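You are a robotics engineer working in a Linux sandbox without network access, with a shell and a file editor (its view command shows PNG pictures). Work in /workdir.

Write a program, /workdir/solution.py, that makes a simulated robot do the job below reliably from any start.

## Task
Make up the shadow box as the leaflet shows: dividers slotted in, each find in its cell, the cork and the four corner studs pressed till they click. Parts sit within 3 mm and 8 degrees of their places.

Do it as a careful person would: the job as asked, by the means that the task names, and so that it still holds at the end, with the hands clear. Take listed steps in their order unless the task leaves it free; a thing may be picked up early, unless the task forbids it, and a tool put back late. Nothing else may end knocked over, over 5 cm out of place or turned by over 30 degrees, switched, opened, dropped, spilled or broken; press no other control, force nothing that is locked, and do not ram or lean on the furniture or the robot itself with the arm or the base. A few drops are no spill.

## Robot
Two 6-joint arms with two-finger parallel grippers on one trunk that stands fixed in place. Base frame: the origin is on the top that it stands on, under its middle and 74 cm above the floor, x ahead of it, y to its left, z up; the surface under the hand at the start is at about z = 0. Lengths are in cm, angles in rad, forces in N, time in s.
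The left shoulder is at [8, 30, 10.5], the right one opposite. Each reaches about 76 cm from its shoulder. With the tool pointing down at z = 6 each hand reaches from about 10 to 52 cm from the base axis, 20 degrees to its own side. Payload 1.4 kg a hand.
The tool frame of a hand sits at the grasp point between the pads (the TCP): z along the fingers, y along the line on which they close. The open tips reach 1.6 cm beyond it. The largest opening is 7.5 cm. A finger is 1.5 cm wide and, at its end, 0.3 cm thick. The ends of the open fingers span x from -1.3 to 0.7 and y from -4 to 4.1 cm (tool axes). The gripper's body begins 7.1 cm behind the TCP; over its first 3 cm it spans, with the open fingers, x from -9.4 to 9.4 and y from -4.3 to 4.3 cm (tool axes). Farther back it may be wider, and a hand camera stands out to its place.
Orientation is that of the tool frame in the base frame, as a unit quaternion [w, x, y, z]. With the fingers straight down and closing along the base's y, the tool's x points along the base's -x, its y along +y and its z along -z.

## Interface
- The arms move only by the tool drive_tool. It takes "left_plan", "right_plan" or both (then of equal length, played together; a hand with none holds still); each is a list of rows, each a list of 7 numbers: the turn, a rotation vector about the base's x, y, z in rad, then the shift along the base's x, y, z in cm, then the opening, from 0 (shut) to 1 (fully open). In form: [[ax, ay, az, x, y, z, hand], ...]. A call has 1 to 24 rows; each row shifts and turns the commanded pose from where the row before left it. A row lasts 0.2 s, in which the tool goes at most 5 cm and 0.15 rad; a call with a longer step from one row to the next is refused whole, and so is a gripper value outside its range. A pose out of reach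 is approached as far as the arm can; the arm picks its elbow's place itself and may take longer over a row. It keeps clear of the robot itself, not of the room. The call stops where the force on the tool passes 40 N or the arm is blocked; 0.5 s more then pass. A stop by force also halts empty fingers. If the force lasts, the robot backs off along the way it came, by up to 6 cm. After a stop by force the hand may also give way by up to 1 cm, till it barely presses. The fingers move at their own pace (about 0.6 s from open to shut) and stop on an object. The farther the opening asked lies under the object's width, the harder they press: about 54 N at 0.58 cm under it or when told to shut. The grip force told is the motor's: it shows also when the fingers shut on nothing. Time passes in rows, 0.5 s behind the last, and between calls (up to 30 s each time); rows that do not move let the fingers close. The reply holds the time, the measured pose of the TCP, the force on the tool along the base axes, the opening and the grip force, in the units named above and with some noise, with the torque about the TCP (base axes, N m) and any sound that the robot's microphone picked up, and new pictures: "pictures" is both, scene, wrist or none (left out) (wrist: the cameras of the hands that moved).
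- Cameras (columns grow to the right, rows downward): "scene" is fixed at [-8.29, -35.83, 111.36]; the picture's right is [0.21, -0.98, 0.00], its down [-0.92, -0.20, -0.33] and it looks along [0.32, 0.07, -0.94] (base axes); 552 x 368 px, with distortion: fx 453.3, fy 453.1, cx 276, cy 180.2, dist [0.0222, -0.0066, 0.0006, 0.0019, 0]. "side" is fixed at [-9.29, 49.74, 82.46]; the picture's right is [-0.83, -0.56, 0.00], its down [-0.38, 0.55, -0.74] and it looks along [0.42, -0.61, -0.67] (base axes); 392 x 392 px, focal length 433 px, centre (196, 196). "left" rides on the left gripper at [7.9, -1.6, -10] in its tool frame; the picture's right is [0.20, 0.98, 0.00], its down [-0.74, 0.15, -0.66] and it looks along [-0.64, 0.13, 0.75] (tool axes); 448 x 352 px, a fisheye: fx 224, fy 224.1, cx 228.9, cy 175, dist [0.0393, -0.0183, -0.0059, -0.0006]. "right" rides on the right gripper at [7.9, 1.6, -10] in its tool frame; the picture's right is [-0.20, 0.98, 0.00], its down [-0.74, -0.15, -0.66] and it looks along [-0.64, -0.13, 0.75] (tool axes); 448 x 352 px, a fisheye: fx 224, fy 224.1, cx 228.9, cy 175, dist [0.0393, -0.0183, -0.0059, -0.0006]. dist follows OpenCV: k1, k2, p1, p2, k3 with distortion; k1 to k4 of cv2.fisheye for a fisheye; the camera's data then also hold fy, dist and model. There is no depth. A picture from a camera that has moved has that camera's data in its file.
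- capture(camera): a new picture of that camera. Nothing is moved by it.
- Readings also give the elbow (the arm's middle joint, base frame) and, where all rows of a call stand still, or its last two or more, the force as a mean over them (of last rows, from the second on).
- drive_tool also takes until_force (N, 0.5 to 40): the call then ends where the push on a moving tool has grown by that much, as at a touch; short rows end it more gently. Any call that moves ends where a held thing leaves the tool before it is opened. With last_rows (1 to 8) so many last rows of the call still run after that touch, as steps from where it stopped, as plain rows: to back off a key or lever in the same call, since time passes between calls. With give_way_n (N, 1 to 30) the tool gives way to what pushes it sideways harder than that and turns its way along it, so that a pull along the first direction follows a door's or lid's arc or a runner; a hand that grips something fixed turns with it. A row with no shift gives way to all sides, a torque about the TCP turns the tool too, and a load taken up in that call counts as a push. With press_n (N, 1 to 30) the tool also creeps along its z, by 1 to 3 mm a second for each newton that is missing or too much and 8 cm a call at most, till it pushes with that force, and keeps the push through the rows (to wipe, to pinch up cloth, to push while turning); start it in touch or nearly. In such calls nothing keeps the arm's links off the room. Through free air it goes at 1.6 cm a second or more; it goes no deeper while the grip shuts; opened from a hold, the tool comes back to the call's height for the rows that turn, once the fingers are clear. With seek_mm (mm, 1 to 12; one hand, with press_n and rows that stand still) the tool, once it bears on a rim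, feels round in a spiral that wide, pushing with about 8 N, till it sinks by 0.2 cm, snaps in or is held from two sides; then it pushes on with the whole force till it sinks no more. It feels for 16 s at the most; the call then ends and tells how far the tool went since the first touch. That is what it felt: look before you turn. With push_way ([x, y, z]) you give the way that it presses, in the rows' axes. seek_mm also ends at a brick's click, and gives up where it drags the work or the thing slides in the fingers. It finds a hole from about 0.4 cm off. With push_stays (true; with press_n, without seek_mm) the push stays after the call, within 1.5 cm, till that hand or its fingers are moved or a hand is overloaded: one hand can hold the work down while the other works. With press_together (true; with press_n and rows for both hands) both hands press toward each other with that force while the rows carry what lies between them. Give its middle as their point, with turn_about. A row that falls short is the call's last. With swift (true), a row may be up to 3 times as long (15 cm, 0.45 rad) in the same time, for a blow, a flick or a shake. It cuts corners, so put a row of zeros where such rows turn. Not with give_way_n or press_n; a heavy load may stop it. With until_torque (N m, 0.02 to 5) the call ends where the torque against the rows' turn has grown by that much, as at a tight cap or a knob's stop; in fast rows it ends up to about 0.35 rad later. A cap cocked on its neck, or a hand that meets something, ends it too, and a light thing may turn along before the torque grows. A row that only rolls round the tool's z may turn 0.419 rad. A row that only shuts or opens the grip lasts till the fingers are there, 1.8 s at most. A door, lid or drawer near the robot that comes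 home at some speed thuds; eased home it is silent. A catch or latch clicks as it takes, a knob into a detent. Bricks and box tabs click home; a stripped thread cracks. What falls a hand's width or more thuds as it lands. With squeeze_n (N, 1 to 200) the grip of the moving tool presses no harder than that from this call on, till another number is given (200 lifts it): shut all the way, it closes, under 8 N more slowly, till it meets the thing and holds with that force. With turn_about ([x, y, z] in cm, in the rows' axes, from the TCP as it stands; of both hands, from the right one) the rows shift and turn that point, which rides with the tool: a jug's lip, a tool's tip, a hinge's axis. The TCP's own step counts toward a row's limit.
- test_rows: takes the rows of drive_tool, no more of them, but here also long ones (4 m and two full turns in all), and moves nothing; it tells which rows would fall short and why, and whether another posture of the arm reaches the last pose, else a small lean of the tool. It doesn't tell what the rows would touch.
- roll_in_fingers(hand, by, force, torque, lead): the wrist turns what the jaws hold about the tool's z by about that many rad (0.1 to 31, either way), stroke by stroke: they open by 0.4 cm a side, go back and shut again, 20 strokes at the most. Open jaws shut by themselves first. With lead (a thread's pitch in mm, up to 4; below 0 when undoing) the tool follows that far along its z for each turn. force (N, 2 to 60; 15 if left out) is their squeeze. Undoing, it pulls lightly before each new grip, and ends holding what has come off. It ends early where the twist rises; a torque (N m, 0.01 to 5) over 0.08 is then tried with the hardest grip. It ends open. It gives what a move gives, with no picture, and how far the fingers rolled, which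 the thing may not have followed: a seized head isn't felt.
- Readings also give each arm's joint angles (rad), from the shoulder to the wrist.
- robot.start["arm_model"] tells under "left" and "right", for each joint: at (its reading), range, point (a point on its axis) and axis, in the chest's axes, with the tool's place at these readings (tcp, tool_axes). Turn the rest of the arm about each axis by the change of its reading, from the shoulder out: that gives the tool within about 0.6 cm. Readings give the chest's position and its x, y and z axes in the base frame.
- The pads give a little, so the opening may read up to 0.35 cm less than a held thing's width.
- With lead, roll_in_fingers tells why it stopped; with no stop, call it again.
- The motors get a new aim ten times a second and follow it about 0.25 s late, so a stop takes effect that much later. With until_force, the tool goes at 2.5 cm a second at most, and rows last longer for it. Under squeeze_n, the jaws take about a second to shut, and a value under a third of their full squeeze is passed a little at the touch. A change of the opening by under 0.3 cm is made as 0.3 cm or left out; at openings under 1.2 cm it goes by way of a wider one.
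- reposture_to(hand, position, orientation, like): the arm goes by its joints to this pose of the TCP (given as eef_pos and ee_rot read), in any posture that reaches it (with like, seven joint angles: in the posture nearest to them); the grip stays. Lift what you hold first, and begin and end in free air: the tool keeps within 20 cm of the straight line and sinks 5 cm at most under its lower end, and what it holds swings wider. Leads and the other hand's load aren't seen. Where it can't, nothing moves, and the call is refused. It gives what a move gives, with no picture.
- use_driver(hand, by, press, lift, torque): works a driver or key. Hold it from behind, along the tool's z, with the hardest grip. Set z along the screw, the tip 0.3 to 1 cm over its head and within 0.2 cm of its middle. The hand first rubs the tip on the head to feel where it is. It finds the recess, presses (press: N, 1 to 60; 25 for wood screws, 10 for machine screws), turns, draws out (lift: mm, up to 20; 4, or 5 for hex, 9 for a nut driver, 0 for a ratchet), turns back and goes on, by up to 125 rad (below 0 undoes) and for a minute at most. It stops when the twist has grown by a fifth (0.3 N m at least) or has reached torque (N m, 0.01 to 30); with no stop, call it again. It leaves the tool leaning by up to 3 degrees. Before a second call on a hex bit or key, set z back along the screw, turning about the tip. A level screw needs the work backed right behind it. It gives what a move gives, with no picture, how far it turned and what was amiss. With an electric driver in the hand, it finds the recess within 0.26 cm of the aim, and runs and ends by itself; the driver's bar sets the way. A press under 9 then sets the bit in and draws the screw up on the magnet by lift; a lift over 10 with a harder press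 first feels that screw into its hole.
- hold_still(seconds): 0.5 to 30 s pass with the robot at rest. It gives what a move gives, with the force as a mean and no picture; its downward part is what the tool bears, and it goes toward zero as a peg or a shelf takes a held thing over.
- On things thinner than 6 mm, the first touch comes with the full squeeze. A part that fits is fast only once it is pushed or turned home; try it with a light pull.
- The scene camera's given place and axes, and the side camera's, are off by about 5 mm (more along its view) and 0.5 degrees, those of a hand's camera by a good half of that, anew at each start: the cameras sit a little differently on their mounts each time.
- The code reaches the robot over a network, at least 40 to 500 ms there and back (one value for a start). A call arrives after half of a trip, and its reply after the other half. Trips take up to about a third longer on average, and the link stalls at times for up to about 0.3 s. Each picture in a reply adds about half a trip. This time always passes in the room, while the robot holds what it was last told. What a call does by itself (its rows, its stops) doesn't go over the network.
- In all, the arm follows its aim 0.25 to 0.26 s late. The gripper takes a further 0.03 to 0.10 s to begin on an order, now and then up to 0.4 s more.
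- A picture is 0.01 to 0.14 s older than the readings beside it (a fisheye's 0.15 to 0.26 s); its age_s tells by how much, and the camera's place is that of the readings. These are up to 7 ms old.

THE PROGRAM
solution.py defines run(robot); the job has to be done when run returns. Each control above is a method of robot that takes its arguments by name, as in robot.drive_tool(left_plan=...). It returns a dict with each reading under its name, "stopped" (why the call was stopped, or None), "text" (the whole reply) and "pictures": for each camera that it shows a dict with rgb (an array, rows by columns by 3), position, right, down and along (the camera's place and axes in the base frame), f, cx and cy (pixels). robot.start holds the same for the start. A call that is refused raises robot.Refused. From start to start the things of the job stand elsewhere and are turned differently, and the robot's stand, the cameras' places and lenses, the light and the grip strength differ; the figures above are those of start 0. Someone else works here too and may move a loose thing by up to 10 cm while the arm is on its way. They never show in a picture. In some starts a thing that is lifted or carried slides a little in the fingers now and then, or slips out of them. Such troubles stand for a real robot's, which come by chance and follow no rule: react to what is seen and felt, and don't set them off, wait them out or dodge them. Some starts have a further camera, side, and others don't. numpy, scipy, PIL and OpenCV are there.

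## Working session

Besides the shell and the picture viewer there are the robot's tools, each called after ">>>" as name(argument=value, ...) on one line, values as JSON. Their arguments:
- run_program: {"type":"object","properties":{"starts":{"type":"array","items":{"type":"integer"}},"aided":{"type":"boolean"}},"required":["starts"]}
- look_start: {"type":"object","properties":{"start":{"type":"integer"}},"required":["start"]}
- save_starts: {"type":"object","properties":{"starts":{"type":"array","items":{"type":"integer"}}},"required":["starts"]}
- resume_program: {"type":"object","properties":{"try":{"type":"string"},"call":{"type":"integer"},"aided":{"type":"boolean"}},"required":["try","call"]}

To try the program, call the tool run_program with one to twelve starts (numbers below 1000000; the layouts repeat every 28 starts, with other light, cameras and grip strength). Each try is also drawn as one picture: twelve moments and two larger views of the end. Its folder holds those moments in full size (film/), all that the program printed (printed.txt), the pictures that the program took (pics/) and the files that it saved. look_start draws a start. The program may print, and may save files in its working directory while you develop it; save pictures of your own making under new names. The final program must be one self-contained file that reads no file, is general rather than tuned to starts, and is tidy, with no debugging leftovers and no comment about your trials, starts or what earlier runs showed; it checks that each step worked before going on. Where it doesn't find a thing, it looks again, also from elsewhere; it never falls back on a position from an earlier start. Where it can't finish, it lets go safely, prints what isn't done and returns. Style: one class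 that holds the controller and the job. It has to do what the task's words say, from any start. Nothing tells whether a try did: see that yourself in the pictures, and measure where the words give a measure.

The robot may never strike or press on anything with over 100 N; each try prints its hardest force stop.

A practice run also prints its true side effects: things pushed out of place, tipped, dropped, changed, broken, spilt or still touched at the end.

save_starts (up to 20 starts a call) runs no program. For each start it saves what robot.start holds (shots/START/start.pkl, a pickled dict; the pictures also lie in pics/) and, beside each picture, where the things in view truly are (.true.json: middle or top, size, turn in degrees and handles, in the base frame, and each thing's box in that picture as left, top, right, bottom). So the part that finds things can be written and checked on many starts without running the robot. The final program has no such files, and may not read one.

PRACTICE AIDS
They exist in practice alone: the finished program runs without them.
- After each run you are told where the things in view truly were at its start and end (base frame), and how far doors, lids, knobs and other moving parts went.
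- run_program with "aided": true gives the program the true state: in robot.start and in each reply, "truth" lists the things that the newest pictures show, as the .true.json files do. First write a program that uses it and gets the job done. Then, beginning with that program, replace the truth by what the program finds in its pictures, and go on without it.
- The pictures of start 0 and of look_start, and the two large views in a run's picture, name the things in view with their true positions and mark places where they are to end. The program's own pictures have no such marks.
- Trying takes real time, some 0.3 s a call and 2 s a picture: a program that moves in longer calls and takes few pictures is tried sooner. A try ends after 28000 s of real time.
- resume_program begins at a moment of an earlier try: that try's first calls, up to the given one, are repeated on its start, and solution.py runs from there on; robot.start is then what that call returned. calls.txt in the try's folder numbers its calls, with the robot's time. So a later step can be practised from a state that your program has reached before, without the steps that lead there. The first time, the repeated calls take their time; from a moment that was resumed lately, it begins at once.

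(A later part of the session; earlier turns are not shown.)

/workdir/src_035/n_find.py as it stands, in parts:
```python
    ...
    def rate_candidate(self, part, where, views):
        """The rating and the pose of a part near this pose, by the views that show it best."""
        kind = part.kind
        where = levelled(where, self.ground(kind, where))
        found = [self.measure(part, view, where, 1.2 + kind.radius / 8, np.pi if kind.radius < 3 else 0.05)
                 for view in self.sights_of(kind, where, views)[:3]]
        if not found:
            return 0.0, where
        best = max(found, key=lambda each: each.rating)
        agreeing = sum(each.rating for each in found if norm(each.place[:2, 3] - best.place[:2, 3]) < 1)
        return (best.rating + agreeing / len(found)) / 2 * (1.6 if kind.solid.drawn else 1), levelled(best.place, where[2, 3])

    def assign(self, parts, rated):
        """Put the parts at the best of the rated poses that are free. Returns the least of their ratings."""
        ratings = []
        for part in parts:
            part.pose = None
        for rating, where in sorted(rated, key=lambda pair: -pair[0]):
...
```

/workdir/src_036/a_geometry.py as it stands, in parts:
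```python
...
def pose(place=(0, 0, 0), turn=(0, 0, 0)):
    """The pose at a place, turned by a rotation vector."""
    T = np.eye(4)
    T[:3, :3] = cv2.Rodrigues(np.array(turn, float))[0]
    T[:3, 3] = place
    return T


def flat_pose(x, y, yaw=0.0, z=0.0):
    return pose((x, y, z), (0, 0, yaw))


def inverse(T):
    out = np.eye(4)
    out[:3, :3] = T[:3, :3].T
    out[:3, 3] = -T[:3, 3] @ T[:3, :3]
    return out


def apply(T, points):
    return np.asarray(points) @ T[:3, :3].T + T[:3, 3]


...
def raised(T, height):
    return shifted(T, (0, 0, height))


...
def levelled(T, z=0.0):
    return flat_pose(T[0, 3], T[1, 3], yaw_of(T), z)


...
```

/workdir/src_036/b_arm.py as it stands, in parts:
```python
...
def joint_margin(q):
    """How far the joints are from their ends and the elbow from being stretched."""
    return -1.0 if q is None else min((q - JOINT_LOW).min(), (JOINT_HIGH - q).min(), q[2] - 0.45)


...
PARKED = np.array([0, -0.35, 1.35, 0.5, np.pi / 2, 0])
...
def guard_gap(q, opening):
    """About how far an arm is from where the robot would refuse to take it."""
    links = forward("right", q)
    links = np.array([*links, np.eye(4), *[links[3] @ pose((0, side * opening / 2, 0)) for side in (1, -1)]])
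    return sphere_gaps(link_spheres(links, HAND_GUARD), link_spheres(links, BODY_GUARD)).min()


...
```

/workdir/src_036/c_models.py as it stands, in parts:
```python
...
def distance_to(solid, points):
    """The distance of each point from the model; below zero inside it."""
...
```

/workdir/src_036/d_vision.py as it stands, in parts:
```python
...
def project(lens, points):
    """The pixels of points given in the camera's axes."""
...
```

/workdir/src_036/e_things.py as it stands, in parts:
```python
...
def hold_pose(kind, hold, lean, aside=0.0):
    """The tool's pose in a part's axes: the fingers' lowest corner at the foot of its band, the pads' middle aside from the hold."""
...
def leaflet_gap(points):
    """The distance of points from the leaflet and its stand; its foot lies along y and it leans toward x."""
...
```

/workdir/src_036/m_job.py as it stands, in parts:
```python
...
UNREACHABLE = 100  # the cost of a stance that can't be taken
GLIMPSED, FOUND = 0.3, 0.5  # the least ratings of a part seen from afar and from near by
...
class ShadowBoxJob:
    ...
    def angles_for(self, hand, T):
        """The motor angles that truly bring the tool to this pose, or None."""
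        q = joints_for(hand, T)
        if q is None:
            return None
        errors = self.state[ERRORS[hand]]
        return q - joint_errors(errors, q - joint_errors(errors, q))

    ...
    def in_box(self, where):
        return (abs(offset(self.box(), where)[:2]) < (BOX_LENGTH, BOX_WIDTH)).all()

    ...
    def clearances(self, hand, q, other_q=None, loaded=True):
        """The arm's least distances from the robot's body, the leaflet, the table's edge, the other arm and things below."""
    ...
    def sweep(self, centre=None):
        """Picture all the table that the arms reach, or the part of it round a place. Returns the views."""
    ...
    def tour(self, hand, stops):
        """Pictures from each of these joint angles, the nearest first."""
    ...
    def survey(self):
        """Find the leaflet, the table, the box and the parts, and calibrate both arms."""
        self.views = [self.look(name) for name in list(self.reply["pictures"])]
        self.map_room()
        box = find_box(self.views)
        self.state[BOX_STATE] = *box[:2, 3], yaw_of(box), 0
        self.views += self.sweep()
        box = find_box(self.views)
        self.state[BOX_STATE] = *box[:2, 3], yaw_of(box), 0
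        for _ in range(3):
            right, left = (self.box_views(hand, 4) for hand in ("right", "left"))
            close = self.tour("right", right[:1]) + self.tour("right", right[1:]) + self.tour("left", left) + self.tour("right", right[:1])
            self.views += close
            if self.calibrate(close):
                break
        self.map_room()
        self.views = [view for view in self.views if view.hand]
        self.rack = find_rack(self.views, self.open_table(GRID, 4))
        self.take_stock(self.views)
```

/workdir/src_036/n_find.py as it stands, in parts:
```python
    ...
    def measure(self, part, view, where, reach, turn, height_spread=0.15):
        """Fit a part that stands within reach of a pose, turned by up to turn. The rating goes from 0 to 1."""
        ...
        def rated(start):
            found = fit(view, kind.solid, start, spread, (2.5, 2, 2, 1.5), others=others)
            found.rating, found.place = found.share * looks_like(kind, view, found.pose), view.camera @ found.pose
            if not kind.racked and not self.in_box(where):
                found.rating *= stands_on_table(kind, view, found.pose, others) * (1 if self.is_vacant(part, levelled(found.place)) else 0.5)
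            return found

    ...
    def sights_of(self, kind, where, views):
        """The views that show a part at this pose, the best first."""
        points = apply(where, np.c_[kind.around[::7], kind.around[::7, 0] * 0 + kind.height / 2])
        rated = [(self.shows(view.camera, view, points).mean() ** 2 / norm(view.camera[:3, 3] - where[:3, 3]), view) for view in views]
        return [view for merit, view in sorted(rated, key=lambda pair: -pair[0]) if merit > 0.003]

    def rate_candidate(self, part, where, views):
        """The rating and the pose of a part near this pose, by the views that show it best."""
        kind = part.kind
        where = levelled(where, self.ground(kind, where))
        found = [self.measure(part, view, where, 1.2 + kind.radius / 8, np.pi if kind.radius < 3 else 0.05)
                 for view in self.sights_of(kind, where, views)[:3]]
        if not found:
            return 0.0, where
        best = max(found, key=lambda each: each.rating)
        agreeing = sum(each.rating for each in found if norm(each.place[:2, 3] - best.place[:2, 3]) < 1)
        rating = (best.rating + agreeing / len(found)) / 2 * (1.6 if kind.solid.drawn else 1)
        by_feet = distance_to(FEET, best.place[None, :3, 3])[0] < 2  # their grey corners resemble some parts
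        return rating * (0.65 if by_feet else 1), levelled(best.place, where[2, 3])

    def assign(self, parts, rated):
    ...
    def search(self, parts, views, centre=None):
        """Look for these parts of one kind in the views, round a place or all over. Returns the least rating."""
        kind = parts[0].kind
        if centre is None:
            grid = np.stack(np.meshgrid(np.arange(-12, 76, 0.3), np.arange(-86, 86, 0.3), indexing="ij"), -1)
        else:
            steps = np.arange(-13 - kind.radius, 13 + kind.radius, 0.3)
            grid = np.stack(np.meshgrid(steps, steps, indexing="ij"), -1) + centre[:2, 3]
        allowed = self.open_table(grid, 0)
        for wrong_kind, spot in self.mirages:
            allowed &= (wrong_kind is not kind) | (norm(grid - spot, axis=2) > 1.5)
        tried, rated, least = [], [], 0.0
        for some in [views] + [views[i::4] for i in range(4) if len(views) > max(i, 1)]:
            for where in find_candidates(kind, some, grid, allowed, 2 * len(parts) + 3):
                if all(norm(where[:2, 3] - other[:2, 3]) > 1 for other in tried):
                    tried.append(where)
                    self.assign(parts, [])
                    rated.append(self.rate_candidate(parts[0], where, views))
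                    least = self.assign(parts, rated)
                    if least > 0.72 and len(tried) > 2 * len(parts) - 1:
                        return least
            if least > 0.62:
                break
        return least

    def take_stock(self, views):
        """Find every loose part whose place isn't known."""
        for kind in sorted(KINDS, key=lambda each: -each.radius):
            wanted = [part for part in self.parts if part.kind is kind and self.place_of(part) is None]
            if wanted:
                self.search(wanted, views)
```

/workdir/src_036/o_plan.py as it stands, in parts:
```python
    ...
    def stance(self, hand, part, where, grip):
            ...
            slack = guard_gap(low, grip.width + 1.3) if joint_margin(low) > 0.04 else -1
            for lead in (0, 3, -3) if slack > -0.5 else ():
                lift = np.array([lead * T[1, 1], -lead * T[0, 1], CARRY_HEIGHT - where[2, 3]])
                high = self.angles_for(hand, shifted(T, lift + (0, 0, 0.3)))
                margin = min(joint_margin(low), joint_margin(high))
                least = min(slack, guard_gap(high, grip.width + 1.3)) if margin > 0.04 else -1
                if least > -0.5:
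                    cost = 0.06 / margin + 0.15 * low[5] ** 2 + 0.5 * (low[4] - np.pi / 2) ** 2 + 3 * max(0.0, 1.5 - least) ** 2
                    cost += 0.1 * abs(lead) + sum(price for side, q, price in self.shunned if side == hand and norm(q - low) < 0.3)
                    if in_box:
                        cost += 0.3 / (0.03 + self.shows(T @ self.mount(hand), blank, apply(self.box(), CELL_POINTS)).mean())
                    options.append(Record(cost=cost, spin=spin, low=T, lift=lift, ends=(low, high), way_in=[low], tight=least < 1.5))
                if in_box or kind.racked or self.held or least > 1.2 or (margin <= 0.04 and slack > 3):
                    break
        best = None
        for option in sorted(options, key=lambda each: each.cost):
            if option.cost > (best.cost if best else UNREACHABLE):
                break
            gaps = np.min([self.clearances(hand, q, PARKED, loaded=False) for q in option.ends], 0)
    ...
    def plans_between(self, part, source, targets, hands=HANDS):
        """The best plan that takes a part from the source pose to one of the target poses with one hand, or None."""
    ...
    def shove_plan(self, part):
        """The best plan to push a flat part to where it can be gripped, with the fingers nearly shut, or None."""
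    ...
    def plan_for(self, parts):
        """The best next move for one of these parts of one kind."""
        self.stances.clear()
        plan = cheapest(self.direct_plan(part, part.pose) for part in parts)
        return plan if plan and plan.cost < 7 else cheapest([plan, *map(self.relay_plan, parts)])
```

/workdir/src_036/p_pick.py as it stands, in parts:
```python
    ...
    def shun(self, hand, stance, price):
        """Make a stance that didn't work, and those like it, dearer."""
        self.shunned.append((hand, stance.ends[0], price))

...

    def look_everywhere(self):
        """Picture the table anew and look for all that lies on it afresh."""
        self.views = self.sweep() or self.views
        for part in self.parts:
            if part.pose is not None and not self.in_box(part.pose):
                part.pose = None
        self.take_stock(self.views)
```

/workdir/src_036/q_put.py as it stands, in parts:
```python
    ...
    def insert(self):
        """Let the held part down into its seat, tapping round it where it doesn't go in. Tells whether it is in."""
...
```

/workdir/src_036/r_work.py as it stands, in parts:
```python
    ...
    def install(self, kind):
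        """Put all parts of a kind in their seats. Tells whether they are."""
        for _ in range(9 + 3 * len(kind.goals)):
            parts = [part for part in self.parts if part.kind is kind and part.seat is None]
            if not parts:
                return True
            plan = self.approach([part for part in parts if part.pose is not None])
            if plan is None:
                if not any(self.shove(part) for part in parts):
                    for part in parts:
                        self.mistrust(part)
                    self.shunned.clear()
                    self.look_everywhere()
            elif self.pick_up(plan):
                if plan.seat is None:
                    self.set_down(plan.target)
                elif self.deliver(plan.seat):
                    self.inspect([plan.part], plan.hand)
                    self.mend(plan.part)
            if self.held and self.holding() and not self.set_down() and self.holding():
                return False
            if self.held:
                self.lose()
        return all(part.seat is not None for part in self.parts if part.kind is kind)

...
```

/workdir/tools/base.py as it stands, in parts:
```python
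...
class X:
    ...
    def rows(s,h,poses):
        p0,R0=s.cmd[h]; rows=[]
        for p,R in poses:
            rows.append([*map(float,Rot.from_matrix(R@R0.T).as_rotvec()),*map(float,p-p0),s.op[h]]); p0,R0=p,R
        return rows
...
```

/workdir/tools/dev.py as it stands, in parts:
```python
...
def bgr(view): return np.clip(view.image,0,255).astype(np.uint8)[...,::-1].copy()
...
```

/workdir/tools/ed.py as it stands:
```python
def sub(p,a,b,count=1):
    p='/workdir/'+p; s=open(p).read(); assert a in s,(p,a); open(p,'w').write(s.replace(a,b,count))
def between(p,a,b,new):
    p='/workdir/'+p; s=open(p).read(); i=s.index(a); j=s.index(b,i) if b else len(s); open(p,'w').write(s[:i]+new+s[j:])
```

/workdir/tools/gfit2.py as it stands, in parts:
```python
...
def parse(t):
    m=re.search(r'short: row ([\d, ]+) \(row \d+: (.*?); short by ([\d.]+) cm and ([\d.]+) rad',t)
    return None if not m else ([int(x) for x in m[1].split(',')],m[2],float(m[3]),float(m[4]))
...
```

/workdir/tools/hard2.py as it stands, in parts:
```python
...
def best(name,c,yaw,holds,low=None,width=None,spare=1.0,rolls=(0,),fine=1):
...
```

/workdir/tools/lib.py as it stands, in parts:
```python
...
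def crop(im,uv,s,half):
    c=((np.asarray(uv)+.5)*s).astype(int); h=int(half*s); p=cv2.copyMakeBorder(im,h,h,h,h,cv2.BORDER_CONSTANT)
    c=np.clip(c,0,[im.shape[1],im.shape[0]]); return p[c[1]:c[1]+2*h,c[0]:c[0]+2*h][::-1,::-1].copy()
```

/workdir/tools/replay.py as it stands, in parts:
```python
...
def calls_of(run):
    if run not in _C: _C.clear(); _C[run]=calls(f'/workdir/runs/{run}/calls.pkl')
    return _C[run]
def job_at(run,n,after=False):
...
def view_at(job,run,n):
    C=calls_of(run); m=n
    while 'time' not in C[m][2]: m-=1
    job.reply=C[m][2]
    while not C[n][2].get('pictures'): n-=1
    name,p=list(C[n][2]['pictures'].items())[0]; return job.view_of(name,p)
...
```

```bash
cd /workdir; cat > /tmp/w/t29.py <<'E'
import sys; sys.path.insert(0,'/workdir/tools')
from replay import *
run='036_start228'; C=calls_of(run); rows=[]
for a,b in ((1,49),(329,349),(461,481),(536,556)):
    job=job_at(run,b+1); views=[view_at(job,run,m) for m in range(a,b+1) if C[m][2].get('pictures')]
    part=[p for p in job.parts if p.kind.name=='mask'][0]; print(a,b,len(views),'had',part.pose[:2,3].round(1)); part.pose=None; job.mirages=[]
    R=[]; old=job.rate_candidate
    def rc(p,w,v): r=old(p,w,v); R.append(r); return r
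    job.rate_candidate=rc; job.search([part],views)
    print('  ',' '.join('%.2f@%.0f,%.0f'%(r,*w[:2,3]) for r,w in R))
    w=flat_pose(12,-21.8,0); r,w=old(part,w,views); print('   true',round(r,2),w[:2,3].round(1),[round(job.measure(part,v,w,1.5,np.pi).rating,2) for v in job.sights_of(part.kind,w,views)[:5]],distance_to(FEET,w[None,:3,3]))
    row=[]
    for ww in (w,flat_pose(39.5,-30,0)):
      for v in (job.sights_of(part.kind,ww,views)+views)[:3]:
        row.append(crop(cv2.resize(bgr(v),None,fx=1.5,fy=1.5,interpolation=cv2.INTER_CUBIC),project(v.lens,(inverse(v.camera)@ww)[:3,3]),1.5,55))
    rows.append(np.hstack(row))
cv2.imwrite('/workdir/v/a.png',np.vstack(rows)); print(np.vstack(rows).shape)
job=job_at(run,329); job.reply=[c[2] for c in C[:328] if 'time' in c[2]][-1]; part=[p for p in job.parts if p.kind.name=='small cog'][0]; job.stances={}
print(job.plans_between(part,part.pose,[part.pose]) is not None, job.shove_plan(part) is not None, job.shunned.__len__())
E
python /tmp/w/t29.py
```

```text
1 49 18 had [ 11.5 -21.6]
   0.69@11,-22 0.33@1,-14 0.00@59,15 0.00@29,58 0.12@1,-37
   true 0.69 [ 11.5 -21.6] [np.float32(0.74), np.float32(0.54), np.float32(0.5), np.float32(0.37), np.float32(0.39)] [1.877]
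329 349 9 had [ 39.4 -30.2]
   0.36@12,-21 0.29@1,-14 0.00@67,37 0.35@38,-26 0.49@39,-30 0.31@52,8 0.00@64,-46 0.19@40,-35 0.21@41,-35 0.32@41,-9 0.09@10,34 0.10@9,26 0.14@1,-37 0.06@23,-44
   true 0.36 [ 11.3 -21.5] [np.float32(0.28), np.float32(0.33), np.float32(0.4), np.float64(0.29)] [1.722]
461 481 9 had [ 39.6 -29.5]
   0.31@11,-22 0.00@67,37 0.00@66,42 0.34@41,-9 0.41@40,-30 0.24@40,4 0.14@41,-35 0.25@40,-17 0.20@52,8 0.07@10,34 0.33@40,-27 0.00@64,-46 0.09@9,26 0.19@41,-35 0.21@40,-18
   true 0.53 [ 11.7 -21.3] [np.float64(0.28), np.float32(0.38), np.float32(0.3), np.float32(0.33)] [2.109]
536 556 9 had [ 11.7 -22.1]
   0.49@12,-22 0.00@67,36 0.45@40,-30 0.48@41,-9 0.36@40,-29 0.18@40,3 0.18@41,-35 0.31@41,-18 0.31@53,8 0.00@66,42 0.10@9,35 0.00@64,-41 0.07@10,23 0.19@41,-35 0.43@41,-18
   true 0.54 [ 11.7 -21.3] [np.float32(0.34), np.float32(0.36), np.float32(0.36), np.float64(0.22)] [2.099]
(656, 984, 3)
False False 3
```

View /workdir/v/a.png

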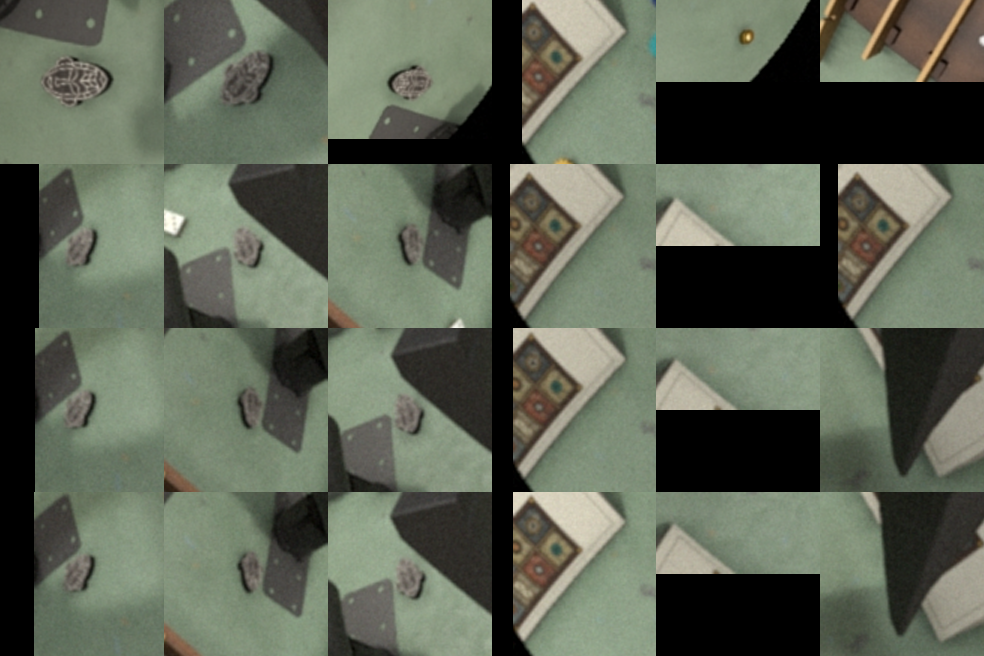

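```bash
cd /workdir; grep -n "def mask_model" -A32 src/e_things.py; cat src/d_vision.py | sed -n 40,146p
```

```text
113:def mask_model():
114-    """The mask with its hair toward y: the strokes of its outline, ears, face, brows, eyes, nose, hair and mouth."""
115-    strokes = [[(0, 2.22), (0.34, 2.01), (0.69, 1.68), (0.95, 1.16), (1.1, 0.51), (1.08, -0.49), (1.03, -0.97),
116-                (0.82, -1.44), (0.52, -1.87), (0, -2.21)],
117-               [(1.27, 0.08), (1.45, -0.19), (1.47, -0.52), (1.28, -0.92), (1.1, -0.98)],
118-               [(0.54, 1.5), (0.71, 0.91), (0.79, 0.36), (0.78, -0.89), (0.6, -1.39), (0.43, -1.77)],
119-               [(0, -0.06), (0.35, 0.33), (0.72, 0.33)], [(0.17, -0.2), (0.52, -0.13), (0.7, 0)],
120-               [(0.13, -0.3), (0.13, -0.87), (0.24, -1.13), (0, -1.25)], [(0, 0.55), (0.37, 0.9), (0.6, 0.89)],
121-               [(0, 1.52), (0.55, 1.62)], [(0, -1.52), (0.3, -1.57), (0, -1.77)]]
122-    lines = [outline(np.multiply(stroke, (side, 1)), 0.88, 0.22, closed=False) for stroke in strokes for side in (-1, 1)]
123-    return model([(0, y, 0.8, 0.8, 0, 0.87) for y in (-1.45, 1.45)],
124-                 [(0, 0, 1.12, 1.4, 0, 0.87), (0, -0.42, 1.5, 0.45, 0, 0.87)], lines, drawn=True)
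125-
126-
127-PLATE, RACK_LENGTH, RACK_WIDTH = 0.5, 8.5, 5.5
128-FEET = model([(0, 0, 5, 5, 0, 4)], [(6, y, 3.6, 10.1, 0, 0.2) for y in (-30, 30)])  # of the mast and the arms
129-BOX, RACK, OPEN_FINGERS = box_model(), rack_model(), open_fingers_model()
130-SPOOL = turned_model([(1.17, 1.17, 0, 0.33), (1.14, 1.14, 0.33, 2.47), (1.17, 1.17, 2.47, 2.8)],
131-                     [(1.17, 0), (1.17, 2.47), (1.17, 2.8), (0.355, 2.8)])
132-BOTTLE = turned_model([(0.98, 0.98, 0, 2.05), (0.776, 0.776, 2.05, 2.75), (0.837, 0.837, 2.75, 3.03)],
133-                      [(0.98, 0), (0.776, 2.31), (0.837, 3.03), (0.574, 3.04)])
134-CORK = turned_model([(0.38, 0.6, 0, 0.4), (0.7, 0.78, 0.4, 1.4)], [(0.38, 0), (0.7, 0.4), (0.78, 1.4)])
135-THIMBLE = turned_model([(0.96, 0.6, 0, 2.14)], [(0.96, 0), (0.605, 2.14)])
136-STUD = turned_model([(0.62, 0.62, 0, 0.56)], [(0.62, 0)], dome=(0.62, 0.56, 0.42))
137-
138-
139-def kind_of(name, solid, colours, goals, entry, band, holds, period=0.0, pressed=False, play=0.1, bright=False):
140-    """A kind of part.
141-
142-    Its colour, as (warmth, greenness), lies between a pale and a strong one; a bright part is lighter than the table.
143-    Its goals are its bottom's poses in the box. It meets what takes it at the height entry, where it may be off by play.
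144-    The fingers take it by the band between two heights, at one of its holds (width, x, y, the tool's yaw).
145-    Its period is the least turn that leaves it as it was; a round part has none.

def edge_strength(image, pixels, normals, reach, drawn):
    """Steps along the normals, and how strong an edge, or a light stroke, lies at each of them."""
    steps = np.arange(-reach - 2, reach + 2.01, 0.5)
    across = pixels[:, None] + normals[:, None] * steps[:, None]
    along = (normals[:, ::-1] * (-1, 1))[:, None] * 0.8
    colour = sum(cv2.remap(image, (across + side * along).astype(np.float32), None, cv2.INTER_CUBIC,
                           borderMode=cv2.BORDER_REPLICATE) for side in (-1, 0, 1)) / 3
    if drawn:
        change = np.maximum(gaussian_filter1d(colour, 1.5, axis=1) - gaussian_filter1d(colour, 3.0, axis=1), 0) * 2
    else:
        change = gaussian_filter1d(colour, 1.0 if reach < 4 else 2.0, axis=1, order=1) * 2
    return steps, norm(change, axis=2) / (colour.mean((1, 2))[:, None] + 40)


def seen_edges(view, solid, T, others=()):
    """The edge points of the model at pose T in the camera's axes that show, their pixels and their normals."""
    eye = inverse(T)[:3, 3]
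    edges = edges_of(solid, eye)
    edges = edges[~hides(solid, eye, edges[:, :3])]
    points = apply(T, edges[:, :3])
    pixels = project(view.lens, points)
    tangents = (project(view.lens, points + 0.01 * edges[:, 3:] @ T[:3, :3].T) - pixels) * 100
    length = norm(tangents, axis=1)
    keep = (length * norm(points, axis=1) > 0.25 * view.lens[0]) & (sample(view.clear, pixels[None])[0] > 200)
    for other, where in [*others, *[(thing, T @ seat) for thing, seat in solid.contents]]:
        back = inverse(where)
        keep &= ~hides(other, back[:3, 3], apply(back, points), 0.12)
    return edges[keep, :3], pixels[keep], (tangents[:, ::-1] * (1, -1) / (length[:, None] + 1e-9))[keep]


def match_edges(view, pixels, normals, reach, drawn=False):
    """For each edge point: how far along its normal the picture's edge lies, and how much that counts."""
    steps, strength = edge_strength(view.image, pixels, normals, reach, drawn)
    before, here, after = strength[:, :-2], strength[:, 1:-1], strength[:, 2:]
    steps = steps[1:-1]
    merit = ((here >= before) & (here > after) & (abs(steps) <= reach)) * here ** 0.7 * np.exp(-0.5 * (steps / reach) ** 2)
    best = np.arange(len(pixels)), merit.argmax(1)
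    fraction = 0.25 * (before[best] - after[best]) / np.minimum(before[best] - 2 * here[best] + after[best], -1e-9)
    weight = np.minimum(1, here[best] / 0.15) * (merit[best] > 0) * (here[best] > 0.035)
    return steps[best[1]] + np.clip(fraction, -0.25, 0.25), weight


def edge_jacobian(lens, T, points, normals):
    """How the points move along their normals with a [shift, turn] of the model."""
    moved = project(lens, apply(T, points[None] + np.r_[np.zeros((1, 3)), np.eye(3) * 1e-3][:, None]))
    slope = ((moved[1:] - moved[0]) * normals).sum(2).T * 1e3
    return np.c_[slope, np.cross(points, slope)]


def fit(view, solid, expected, spread, reaches, start=None, others=()):
    """Fit the model's pose in the camera's axes to the picture's edges.

    It is expected with the given spread (standard deviations or a covariance of [shift, turn]). Returns the
    pose, the information that the picture holds on it, and the share of its edge points that were found.
    """
    T = expected if start is None else start
    prior = np.diag(np.array(spread, float) ** -2) if np.ndim(spread) == 1 else np.linalg.inv(spread)
    result = Record(pose=T, information=np.zeros((6, 6)), share=0.0, count=0)
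    for reach in reaches:
        points, pixels, normals = seen_edges(view, solid, T, others)
        if len(points) < 8:
            break
        misses, weight = match_edges(view, pixels, normals, reach, solid.drawn)
        J = edge_jacobian(view.lens, T, points, normals)
        scale, step = max(0.35, reach / 4), np.zeros(6)
        for turn in range(5):
            robust = weight ** 2 / (1 + ((misses - J @ step) / (scale if turn else 3 * scale)) ** 2) / (2 * scale) ** 2
            information = J.T @ (J * robust[:, None])
            step = np.linalg.solve(information + prior, J.T @ (robust * misses) - prior @ offset(expected, T))
        T = nudged(T, step)
        found = (abs(misses - J @ step) < 0.7) * np.minimum(1, 2 * weight)
        result = Record(pose=T, information=information, share=found.mean(), count=found.sum())
    return result


def edge_field(view, drawn):
    """The direction of edges, or of light strokes, as (cos, sin) of twice its angle; it fades where they are weak."""
    smooth = np.log(cv2.GaussianBlur(view.image, (0, 0), 0.8) + 20)
    if drawn:
        xx, xy, yy = (cv2.Sobel(smooth.mean(2), -1, *order) / -4 for order in ((2, 0), (1, 1), (0, 2)))
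        scale = (xx + yy > 0) / (np.hypot(xx - yy, 2 * xy) + 0.08)
    else:
        dx, dy = cv2.Sobel(smooth, -1, 1, 0) / 8, cv2.Sobel(smooth, -1, 0, 1) / 8
        xx, xy, yy = (dx * dx).sum(2), (dx * dy).sum(2), (dy * dy).sum(2)
        scale = 1 / (xx + yy + 0.006)
    return (np.dstack([xx - yy, 2 * xy]) * (scale * (view.clear > 200))[..., None]).astype(np.float32)


def scan(view, solid, T, reach, turns=(0,), spacing=0.3, others=()):
    """Poses of the model, shifted in its plane by up to reach and turned, that suit the edges; the best first."""
    field = cv2.GaussianBlur(edge_field(view, solid.drawn), (0, 0), 0.25 * spacing * view.lens[0] / norm(T[:3, 3]))
    steps = np.arange(-round(reach / spacing), round(reach / spacing) + 1) * spacing
    shifts = np.stack(np.meshgrid(steps, steps, [0]), -1).reshape(-1, 3)
    found = []
    for turn in turns:
        points, _, normals = seen_edges(view, solid, T @ flat_pose(0, 0, turn), others)
        if len(points) >= 8:
            some = np.linspace(0, len(points) - 1, min(250, len(points))).astype(int)
            pixels = project(view.lens, apply(T, apply(flat_pose(0, 0, turn), points[some]) + shifts[:, None]))
            x, y = normals[some].T
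            score = (sample(field, pixels) * np.c_[x * x - y * y, 2 * x * y]).sum(2).mean(1).reshape(len(steps), -1)
            peaks = np.flatnonzero(score >= cv2.dilate(score, np.ones((3, 3), np.uint8)))
            found += [(score.flat[peak], T @ flat_pose(*shifts[peak, :2], turn)) for peak in peaks]
    return [where for _, where in sorted(found, key=lambda pair: -pair[0])]
```

```bash
cd /workdir; for d in runs/0[23]*_start*; do n=${d##*start}; if [ $((n%28)) = 4 ] && [ -f $d/log.txt ]; then echo "$d $(grep -h 'PLAN small cog\|PLAN None' $d/log.txt | sed 's/.*PLAN small cog//; s/from.*//; s/.*PLAN//' | tr '\n' ';' | cut -c1-260)"; fi; done; grep -c "PLAN None" runs/03[0-6]*/log.txt | grep -v ":0"; sed -n '/^def guard_gap/,/^def [a-z_]*(.*$/p' src/b_arm.py | head -30; cat > /tmp/w/t30.py <<'E'
import sys; sys.path.insert(0,'/workdir/tools')
from replay import *
run='036_start228'; C=calls_of(run); job=job_at(run,322); part=[p for p in job.parts if p.kind.name=='small cog'][0]; k=part.kind; print(part.pose[:3,3])
R=[]
for lean in np.arange(-50,51,5):
  for aside in (0,.55,-.55):
    G=hold_pose(k,k.holds[0],lean*DEG,aside)
    for yaw in np.arange(0,360,6):
        T=part.pose@flat_pose(0,0,yaw*DEG)@G; low=job.angles_for('right',raised(T,-.3))
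        if joint_margin(low)>.04: R.append((guard_gap(low,3.5),lean,aside,yaw,joint_margin(low),job.clearances('right',low,PARKED,False).min()))
R.sort(reverse=True)
seen=set()
for r in R:
    if (r[1],r[2]) not in seen and len(seen)<14: seen.add((r[1],r[2])); print('gap %.2f lean %d aside %.2f yaw %d margin %.2f clear %.1f'%r)
print([('%.2f'%r[0],int(r[3])) for r in sorted(R,key=lambda r:r[3]) if r[1]==30 and r[2]==R[0][2] and r[0]>-1])
E
python /tmp/w/t30.py
```

```text
runs/023_start60 
runs/024_start60 
runs/026_start88  right lean 10 cost 14.8 w2.2/3.5 lead 0 gap -0.3 ; right lean 38 cost 15.6 w2.2/3.5 lead 0 gap -0.3 ; None; right lean 10 cost 12.4 w2.2/3.5 lead 0 gap -0.1 ; right lean 38 cost 14.4 w2.2/3.5 lead 0 gap -0.1 ; None; right lean 10 cost 11.4 w2.2/3.5 lead 0 gap
runs/029_start116  right lean 30  cost 10.0 w2.2/3.5 lead 0 gap 0.8 ; right lean 10  cost 13.1 w2.2/3.5 lead 0 gap -0.1 ; right lean 30  cost 14.0 w2.2/3.5 lead 0 gap 0.5 ;
runs/032_start172  right lean 30  cost 10.7 w2.2/3.5 lead 0 gap 0.8 ;
runs/036_start228  right lean 30  cost 10.9 w2.2/3.5 lead 0 gap 0.7 ; right lean 38  cost 14.6 w2.2/3.5 lead 0 gap 0.0 ; right lean 30  cost 15.3 w2.2/3.5 lead 0 gap 0.4 ; None; right lean 30  cost 10.2 w2.2/3.5 lead 0 gap 0.8 ; right lean 38  cost 14.8 w2.2/3.5 lead 0 gap 0.0 
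runs/031_start152/log.txt:1
runs/033_start165/log.txt:5
runs/036_start228/log.txt:4
def guard_gap(q, opening):
    """About how far an arm is from where the robot would refuse to take it."""
    links = forward("right", q)
    links = np.array([*links, np.eye(4), *[links[3] @ pose((0, side * opening / 2, 0)) for side in (1, -1)]])
    return sphere_gaps(link_spheres(links, HAND_GUARD), link_spheres(links, BODY_GUARD)).min()


def finger_cloud(opening):
[ -0.755 -36.677   0.   ]
gap 1.70 lean -35 aside 0.55 yaw 102 margin 0.04 clear -3.6
gap 1.44 lean -40 aside 0.55 yaw 102 margin 0.04 clear -4.6
gap 1.36 lean -35 aside 0.00 yaw 102 margin 0.05 clear -3.1
gap 1.14 lean -30 aside 0.55 yaw 102 margin 0.05 clear -2.7
gap 1.13 lean -45 aside 0.55 yaw 30 margin 0.08 clear -2.2
gap 1.00 lean -50 aside 0.55 yaw 30 margin 0.10 clear -3.1
gap 0.97 lean -40 aside 0.00 yaw 102 margin 0.04 clear -4.1
gap 0.91 lean -35 aside -0.55 yaw 102 margin 0.05 clear -2.6
gap 0.83 lean -30 aside 0.00 yaw 102 margin 0.05 clear -2.1
gap 0.78 lean -45 aside 0.00 yaw 30 margin 0.07 clear -1.8
gap 0.66 lean -50 aside 0.00 yaw 24 margin 0.16 clear -1.5
gap 0.57 lean -25 aside 0.55 yaw 102 margin 0.06 clear -1.9
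gap 0.54 lean -30 aside -0.55 yaw 102 margin 0.06 clear -1.6
gap 0.53 lean -40 aside -0.55 yaw 102 margin 0.05 clear -3.5
[]
```

```bash
cd /workdir; python - <<'E'
import sys; sys.path.insert(0,'/workdir/tools')
from ed import *
sub('src/n_find.py',"""        rating = (best.rating + agreeing / len(found)) / 2 * (1.6 if kind.solid.drawn else 1)
        by_feet = distance_to(FEET, best.place[None, :3, 3])[0] < 2  # their grey corners resemble some parts
        return rating * (0.65 if by_feet else 1), levelled(best.place, where[2, 3])
""",'''        return (best.rating + agreeing / len(found)) / 2 * (1.6 if kind.solid.drawn else 1), levelled(best.place, where[2, 3])

    def credit(self, where):
        """How far to believe in a part at this pose: the edges of the leaflet and of the robot's feet resemble some parts."""
        spot = where[None, :3, 3]
        return 1.0 if min(distance_to(FEET, spot), leaflet_gap(apply(inverse(self.leaflet), spot))) > 2 else 0.65
''')
sub('src/n_find.py',"""                    rated.append(self.rate_candidate(parts[0], where, views))
""","""                    rating, place = self.rate_candidate(parts[0], where, views)
                    rated.append((rating * self.credit(place), place))
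""")
between('src/p_pick.py',"    def look_everywhere(self):","        self.take_stock(self.views)",'''    def look_everywhere(self, kind):
        """Picture the table anew. Look afresh for the parts of this kind, and for others that don't show where they were."""
        self.views = self.sweep() or self.views
        for part in self.parts:
            if part.pose is not None and not self.in_box(part.pose):
                if part.kind is kind or self.rate_candidate(part, part.pose, self.views)[0] < GLIMPSED:
                    part.pose = None
''')
sub('src/r_work.py',"self.look_everywhere()","self.look_everywhere(kind)")
sub('src/o_plan.py',"""                    cost += 0.1 * abs(lead) + sum(price for side, q, price in self.shunned if side == hand and norm(q - low) < 0.3)
""","""                    cost += 0.1 * abs(lead) + sum(price for side, q, price in self.shunned
                                                  if side == hand and norm(q - low) < (0.15 if price == UNREACHABLE else 0.3))
""")
sub('src/m_job.py',"""            close = self.tour("right", right[:1]) + self.tour("right", right[1:]) + self.tour("left", left) + self.tour("right", right[:1])
""","""            rounds = ("right", right[:1]), ("right", right[1:]), ("left", left), ("right", right[:1])
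            close = [view for hand, stops in rounds for view in self.tour(hand, stops)]
""")
E
sed -i 's/^cv2.imwrite.*//; s/print(.  ., /print("  ",job.search([part],views),part.pose[:2,3].round(1),/' /tmp/w/t29.py; python - <<'E'
import sys; sys.path.insert(0,'/workdir/tools')
from replay import *
run='036_start228'; C=calls_of(run)
for a,b in ((329,349),(461,481),(536,556)):
    job=job_at(run,b+1); views=[view_at(job,run,m) for m in range(a,b+1) if C[m][2].get('pictures')]
    part=[p for p in job.parts if p.kind.name=='mask'][0]; job.mirages=[]
    print(job.search([part],views),part.pose[:2,3].round(1),[(p.kind.name,round(float(job.rate_candidate(p,p.pose,views)[0]),2)) for p in job.parts if p.pose is not None])
job=job_at(run,322); job.reply=[c[2] for c in C[:322] if 'time' in c[2]][-1]; part=[p for p in job.parts if p.kind.name=='small cog'][0]
for i in range(10):
    t=time.process_time(); p=job.plan_for([part])
    if not p: break
    print('lean %.0f cost %.1f gap %.2f'%(np.arcsin(norm(p.grip[:2,2]))/DEG,p.cost,min(guard_gap(q,p.pick.opening) for q in p.pick.ends)),p.pick.opening,p.pick.ends[0].round(2),p.seat is None,'cpu %.0f'%(time.process_time()-t)); job.shun(p.hand,p.pick,UNREACHABLE)
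E
```

```text
0.3576907 [ 11.6 -21.3] [('small cog', 0.63), ('thimble', 0.76), ('domino', 0.84), ('mask', 0.51), ('corner stud', 1.0), ('corner stud', 1.0), ('corner stud', 1.0), ('corner stud', 0.75)]
0.31355482 [ 11.4 -21.5] [('mask', 0.59), ('corner stud', 1.0), ('corner stud', 1.0), ('corner stud', 1.0), ('corner stud', 0.75)]
0.4927829 [ 11.7 -22.1] [('mask', 0.53), ('corner stud', 1.0), ('corner stud', 1.0), ('corner stud', 1.0), ('corner stud', 0.75)]
lean 38 cost 14.6 gap 0.02 3.55 [-2.1   0.3   2.3   1.2   1.64 -0.12] False cpu 1
lean 30 cost 15.3 gap 0.39 3.55 [-2.47  0.16  2.36  1.15  1.49  0.09] False cpu 1
lean 38 cost 19.7 gap 0.82 3.55 [-2.48  0.3   2.31  1.2   1.49  0.08] False cpu 1
```

```bash
cd /workdir; cat tools/build.sh; tools/build.sh; python - <<'E'
import ast,re,collections
s=open('/workdir/final.py').read(); t=ast.parse(s)
names=collections.Counter(re.findall(r'[A-Za-z_]\w*',s))
defs=[n.name for n in ast.walk(t) if isinstance(n,(ast.FunctionDef,ast.ClassDef))]+[x.id for n in ast.walk(t) if isinstance(n,ast.Assign) for tg in n.targets for x in ast.walk(tg) if isinstance(x,ast.Name)]
print('unused',sorted({d for d in defs if names[d]<2})); print(len(s.split('\n')),'lines; longest',sorted(len(l) for l in s.split('\n'))[-12:])
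for f in ast.walk(t):
    if isinstance(f,ast.FunctionDef):
        used={x.id for x in ast.walk(f) if isinstance(x,ast.Name) and isinstance(x.ctx,ast.Load)}
        un=[a.arg for a in f.args.args if a.arg not in used and a.arg!='self']+[x.id for x in ast.walk(f) if isinstance(x,ast.Name) and isinstance(x.ctx,ast.Store) and x.id not in used and x.id!='_']
        if un: print(f.name,un)
print(re.findall(r'.*\b(?:print|open)\(.*',s))
E
cat src/a_geometry.py | head -40; grep -n "#" src/[a-f]_*.py | cut -c1-170
```

```text
#!/bin/bash
# the self-contained program
cd /workdir; cat src/[a-z]_*.py > final.py; python -m pyflakes final.py 2>/dev/null; python -c "import ast;ast.parse(open('final.py').read())"; wc final.py
  2250  15894 124404 final.py
unused ['__init__', 'run', 'tilt_of', 'wrap']
2251 lines; longest [135, 137, 137, 138, 138, 139, 140, 141, 141, 143, 144, 145]
['                print(fault, ", ".join(names))', '            print("The shadow box is made up.")', '            print("Had to stop:", repr(error))']
"""Make up the shadow box: slot in the dividers, set each find in its cell, press in the cork and the studs.

The hand cameras do the measuring. Each arm is calibrated against the box, each part is fitted as a
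solid model on the table, in the fingers and in its place, and the soft arm is servoed onto the target.
Lengths are in cm and angles in rad; poses are 4 x 4 matrices.
"""
import contextlib
import re
from functools import lru_cache
from types import SimpleNamespace as Record

import cv2
import numpy as np
from scipy.ndimage import gaussian_filter1d
from scipy.optimize import linear_sum_assignment

cv2.setNumThreads(1)
norm = np.linalg.norm
DEG = np.pi / 180
HANDS = ("left", "right")
OTHER = {"left": "right", "right": "left"}


# ---------------------------------------------------------------------------------------------- poses

def pose(place=(0, 0, 0), turn=(0, 0, 0)):
    """The pose at a place, turned by a rotation vector."""
    T = np.eye(4)
    T[:3, :3] = cv2.Rodrigues(np.array(turn, float))[0]
    T[:3, 3] = place
    return T


def flat_pose(x, y, yaw=0.0, z=0.0):
    return pose((x, y, z), (0, 0, yaw))


def inverse(T):
    out = np.eye(4)
    out[:3, :3] = T[:3, :3].T
src/a_geometry.py:24:# ---------------------------------------------------------------------------------------------- poses
src/b_arm.py:1:# ------------------------------------------------------------------------------------------------ arm
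src/b_arm.py:7:JOINT_STIFFNESS = np.array([8000, 8000, 6500, 750, 1000, 1000])  # N cm per rad
src/b_arm.py:14:TIP = 1.6  # how far the fingertips reach beyond the TCP
src/b_arm.py:66:# Spheres round the links: (index in forward(), x, y, z, radius).
src/b_arm.py:74:# The arms' feet and the mast: (x, y, z, radius).
src/b_arm.py:77:# The wider spheres by which the robot keeps its right hand clear of itself; 4 is the base, 5 and 6 are the fingers.
src/c_models.py:1:# --------------------------------------------------------------------------------------- solid models
src/c_models.py:2:# A model is a union of upright cones (x, y, bottom radius, top radius, bottom, top) and blocks
src/c_models.py:3:# (x, y, half length, half width, bottom, top), with sampled lines (point, direction) for its other edges.
src/d_vision.py:1:# --------------------------------------------------------------------------------------------- vision
src/e_things.py:1:# ------------------------------------------------------------------------------------------ the things
src/e_things.py:4:BOX_LENGTH, BOX_WIDTH, INNER_LENGTH, INNER_WIDTH = 12.9, 7.2, 11.8, 6.1  # all from the middle
src/e_things.py:128:FEET = model([(0, 0, 5, 5, 0, 4)], [(6, y, 3.6, 10.1, 0, 0.2) for y in (-30, 30)])  # of the mast and the arms
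src/e_things.py:171:KINDS = [  # in the leaflet's order
src/e_things.py:217:LEAFLET_WIDTH, LEAFLET_HEIGHT, LEAFLET_LEAN = 21.0, 28.0, 30 * DEG  # half the width; the height along its slope
src/f_search.py:1:# ------------------------------------------------------------------------------------ finding things
```

```bash
cd /workdir; ls src tools; wc -l src/*; cat tools/build.sh; grep -n "tilt_of\|wrap(" src/*.py tools/*.py | head -20
```

```text
src:
a_geometry.py
b_arm.py
c_models.py
d_vision.py
e_things.py
f_search.py
m_job.py
n_find.py
o_plan.py
p_pick.py
q_put.py
r_work.py

tools:
__pycache__
armcal.py
base.py
boxcal.py
boxcal2.py
boxcal3.py
boxtest.py
build.sh
bundle.py
calstress.py
caltest.py
cam.py
coldata.py
dev.py
devjob.py
divtest.py
ed.py
findtest.py
fingercal.py
gdata.py
gfit.py
gfit2.py
guard.py
hard.py
hard2.py
heldtest.py
kin.py
layouts.py
leafmoved.py
leaftest.py
lg.sh
lib.py
meas.py
meas2.py
mont.py
moves.py
partcal.py
plantest.py
probes.py
prof.py
rackcal.py
replay.py
seatstat.py
selfcal.py
show.py
slidtest.py
sol_forced.py
sol_full.py
stocktest.py
sum.py
sync.py
trace.py
up.py
   106 src/a_geometry.py
   128 src/b_arm.py
   107 src/c_models.py
   146 src/d_vision.py
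   227 src/e_things.py
   194 src/f_search.py
   465 src/m_job.py
   117 src/n_find.py
   154 src/o_plan.py
   177 src/p_pick.py
   275 src/q_put.py
   154 src/r_work.py
  2250 total
#!/bin/bash
# the self-contained program
cd /workdir; cat src/[a-z]_*.py > final.py; python -m pyflakes final.py 2>/dev/null; python -c "import ast;ast.parse(open('final.py').read())"; wc final.py
src/a_geometry.py:78:def tilt_of(T):
src/a_geometry.py:86:def wrap(angle, period=2 * np.pi):
tools/findtest.py:31:                x=min(xs,key=lambda x:norm(p.pose[:2,3]-x['centre'][:2])); e.append('%.1f'%norm(p.pose[:2,3]-x['centre'][:2])+('/%.0f'%(wrap(yaw_of(p.pose)-x['yaw']*DEG,k.period)/DEG) if k.period else ''))
```

```bash
cd /workdir; cat src/a_geometry.py; awk 'length>140 {print FILENAME": "FNR": "length}' src/*.py
```

```text
"""Make up the shadow box: slot in the dividers, set each find in its cell, press in the cork and the studs.

The hand cameras do the measuring. Each arm is calibrated against the box, each part is fitted as a
solid model on the table, in the fingers and in its place, and the soft arm is servoed onto the target.
Lengths are in cm and angles in rad; poses are 4 x 4 matrices.
"""
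import contextlib
import re
from functools import lru_cache
from types import SimpleNamespace as Record

import cv2
import numpy as np
from scipy.ndimage import gaussian_filter1d
from scipy.optimize import linear_sum_assignment

cv2.setNumThreads(1)
norm = np.linalg.norm
DEG = np.pi / 180
HANDS = ("left", "right")
OTHER = {"left": "right", "right": "left"}


# ---------------------------------------------------------------------------------------------- poses

def pose(place=(0, 0, 0), turn=(0, 0, 0)):
    """The pose at a place, turned by a rotation vector."""
    T = np.eye(4)
    T[:3, :3] = cv2.Rodrigues(np.array(turn, float))[0]
    T[:3, 3] = place
    return T


def flat_pose(x, y, yaw=0.0, z=0.0):
    return pose((x, y, z), (0, 0, yaw))


def inverse(T):
    out = np.eye(4)
    out[:3, :3] = T[:3, :3].T
    out[:3, 3] = -T[:3, 3] @ T[:3, :3]
    return out


def apply(T, points):
    return np.asarray(points) @ T[:3, :3].T + T[:3, 3]


def turn_of(T):
    """The rotation vector of a pose."""
    return cv2.Rodrigues(T[:3, :3])[0].ravel()


def offset(A, B):
    """Pose B in the axes of pose A, as [shift, turn]."""
    D = inverse(A) @ B
    return np.r_[D[:3, 3], turn_of(D)]


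def nudged(T, step):
    """The pose moved by [shift, turn] in its own axes."""
    return T @ pose(step[:3], step[3:])


def shifted(T, shift):
    """The pose moved along the axes that it is given in."""
    return pose(shift) @ T


def raised(T, height):
    return shifted(T, (0, 0, height))


def yaw_of(T):
    return np.arctan2(T[1, 0], T[0, 0])


def tilt_of(T):
    return np.arccos(np.clip(T[2, 2], -1, 1))


def levelled(T, z=0.0):
    return flat_pose(T[0, 3], T[1, 3], yaw_of(T), z)


def wrap(angle, period=2 * np.pi):
    return (angle + period / 2) % period - period / 2


def tool_pose(place, yaw, lean=0.0):
    """The tool pointing down, its camera looking along yaw, its fingers leaning that way by lean."""
    return pose(place, (0, 0, yaw)) @ pose(turn=(0, np.pi - lean, 0))


def pose_from_reading(place, quaternion):
    w, v = quaternion[0], np.array(quaternion[1:], float)
    return pose(place, v / max(norm(v), 1e-9) * 2 * np.arctan2(norm(v), w))


def pose_from_axes(place, axes):
    u, _, vt = np.linalg.svd(np.array(axes, float).T)
    T = pose(place)
    T[:3, :3] = u @ vt
    return T


src/e_things.py: 156: 144
src/m_job.py: 166: 141
src/n_find.py: 42: 141
src/o_plan.py: 115: 145
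src/o_plan.py: 143: 143
```

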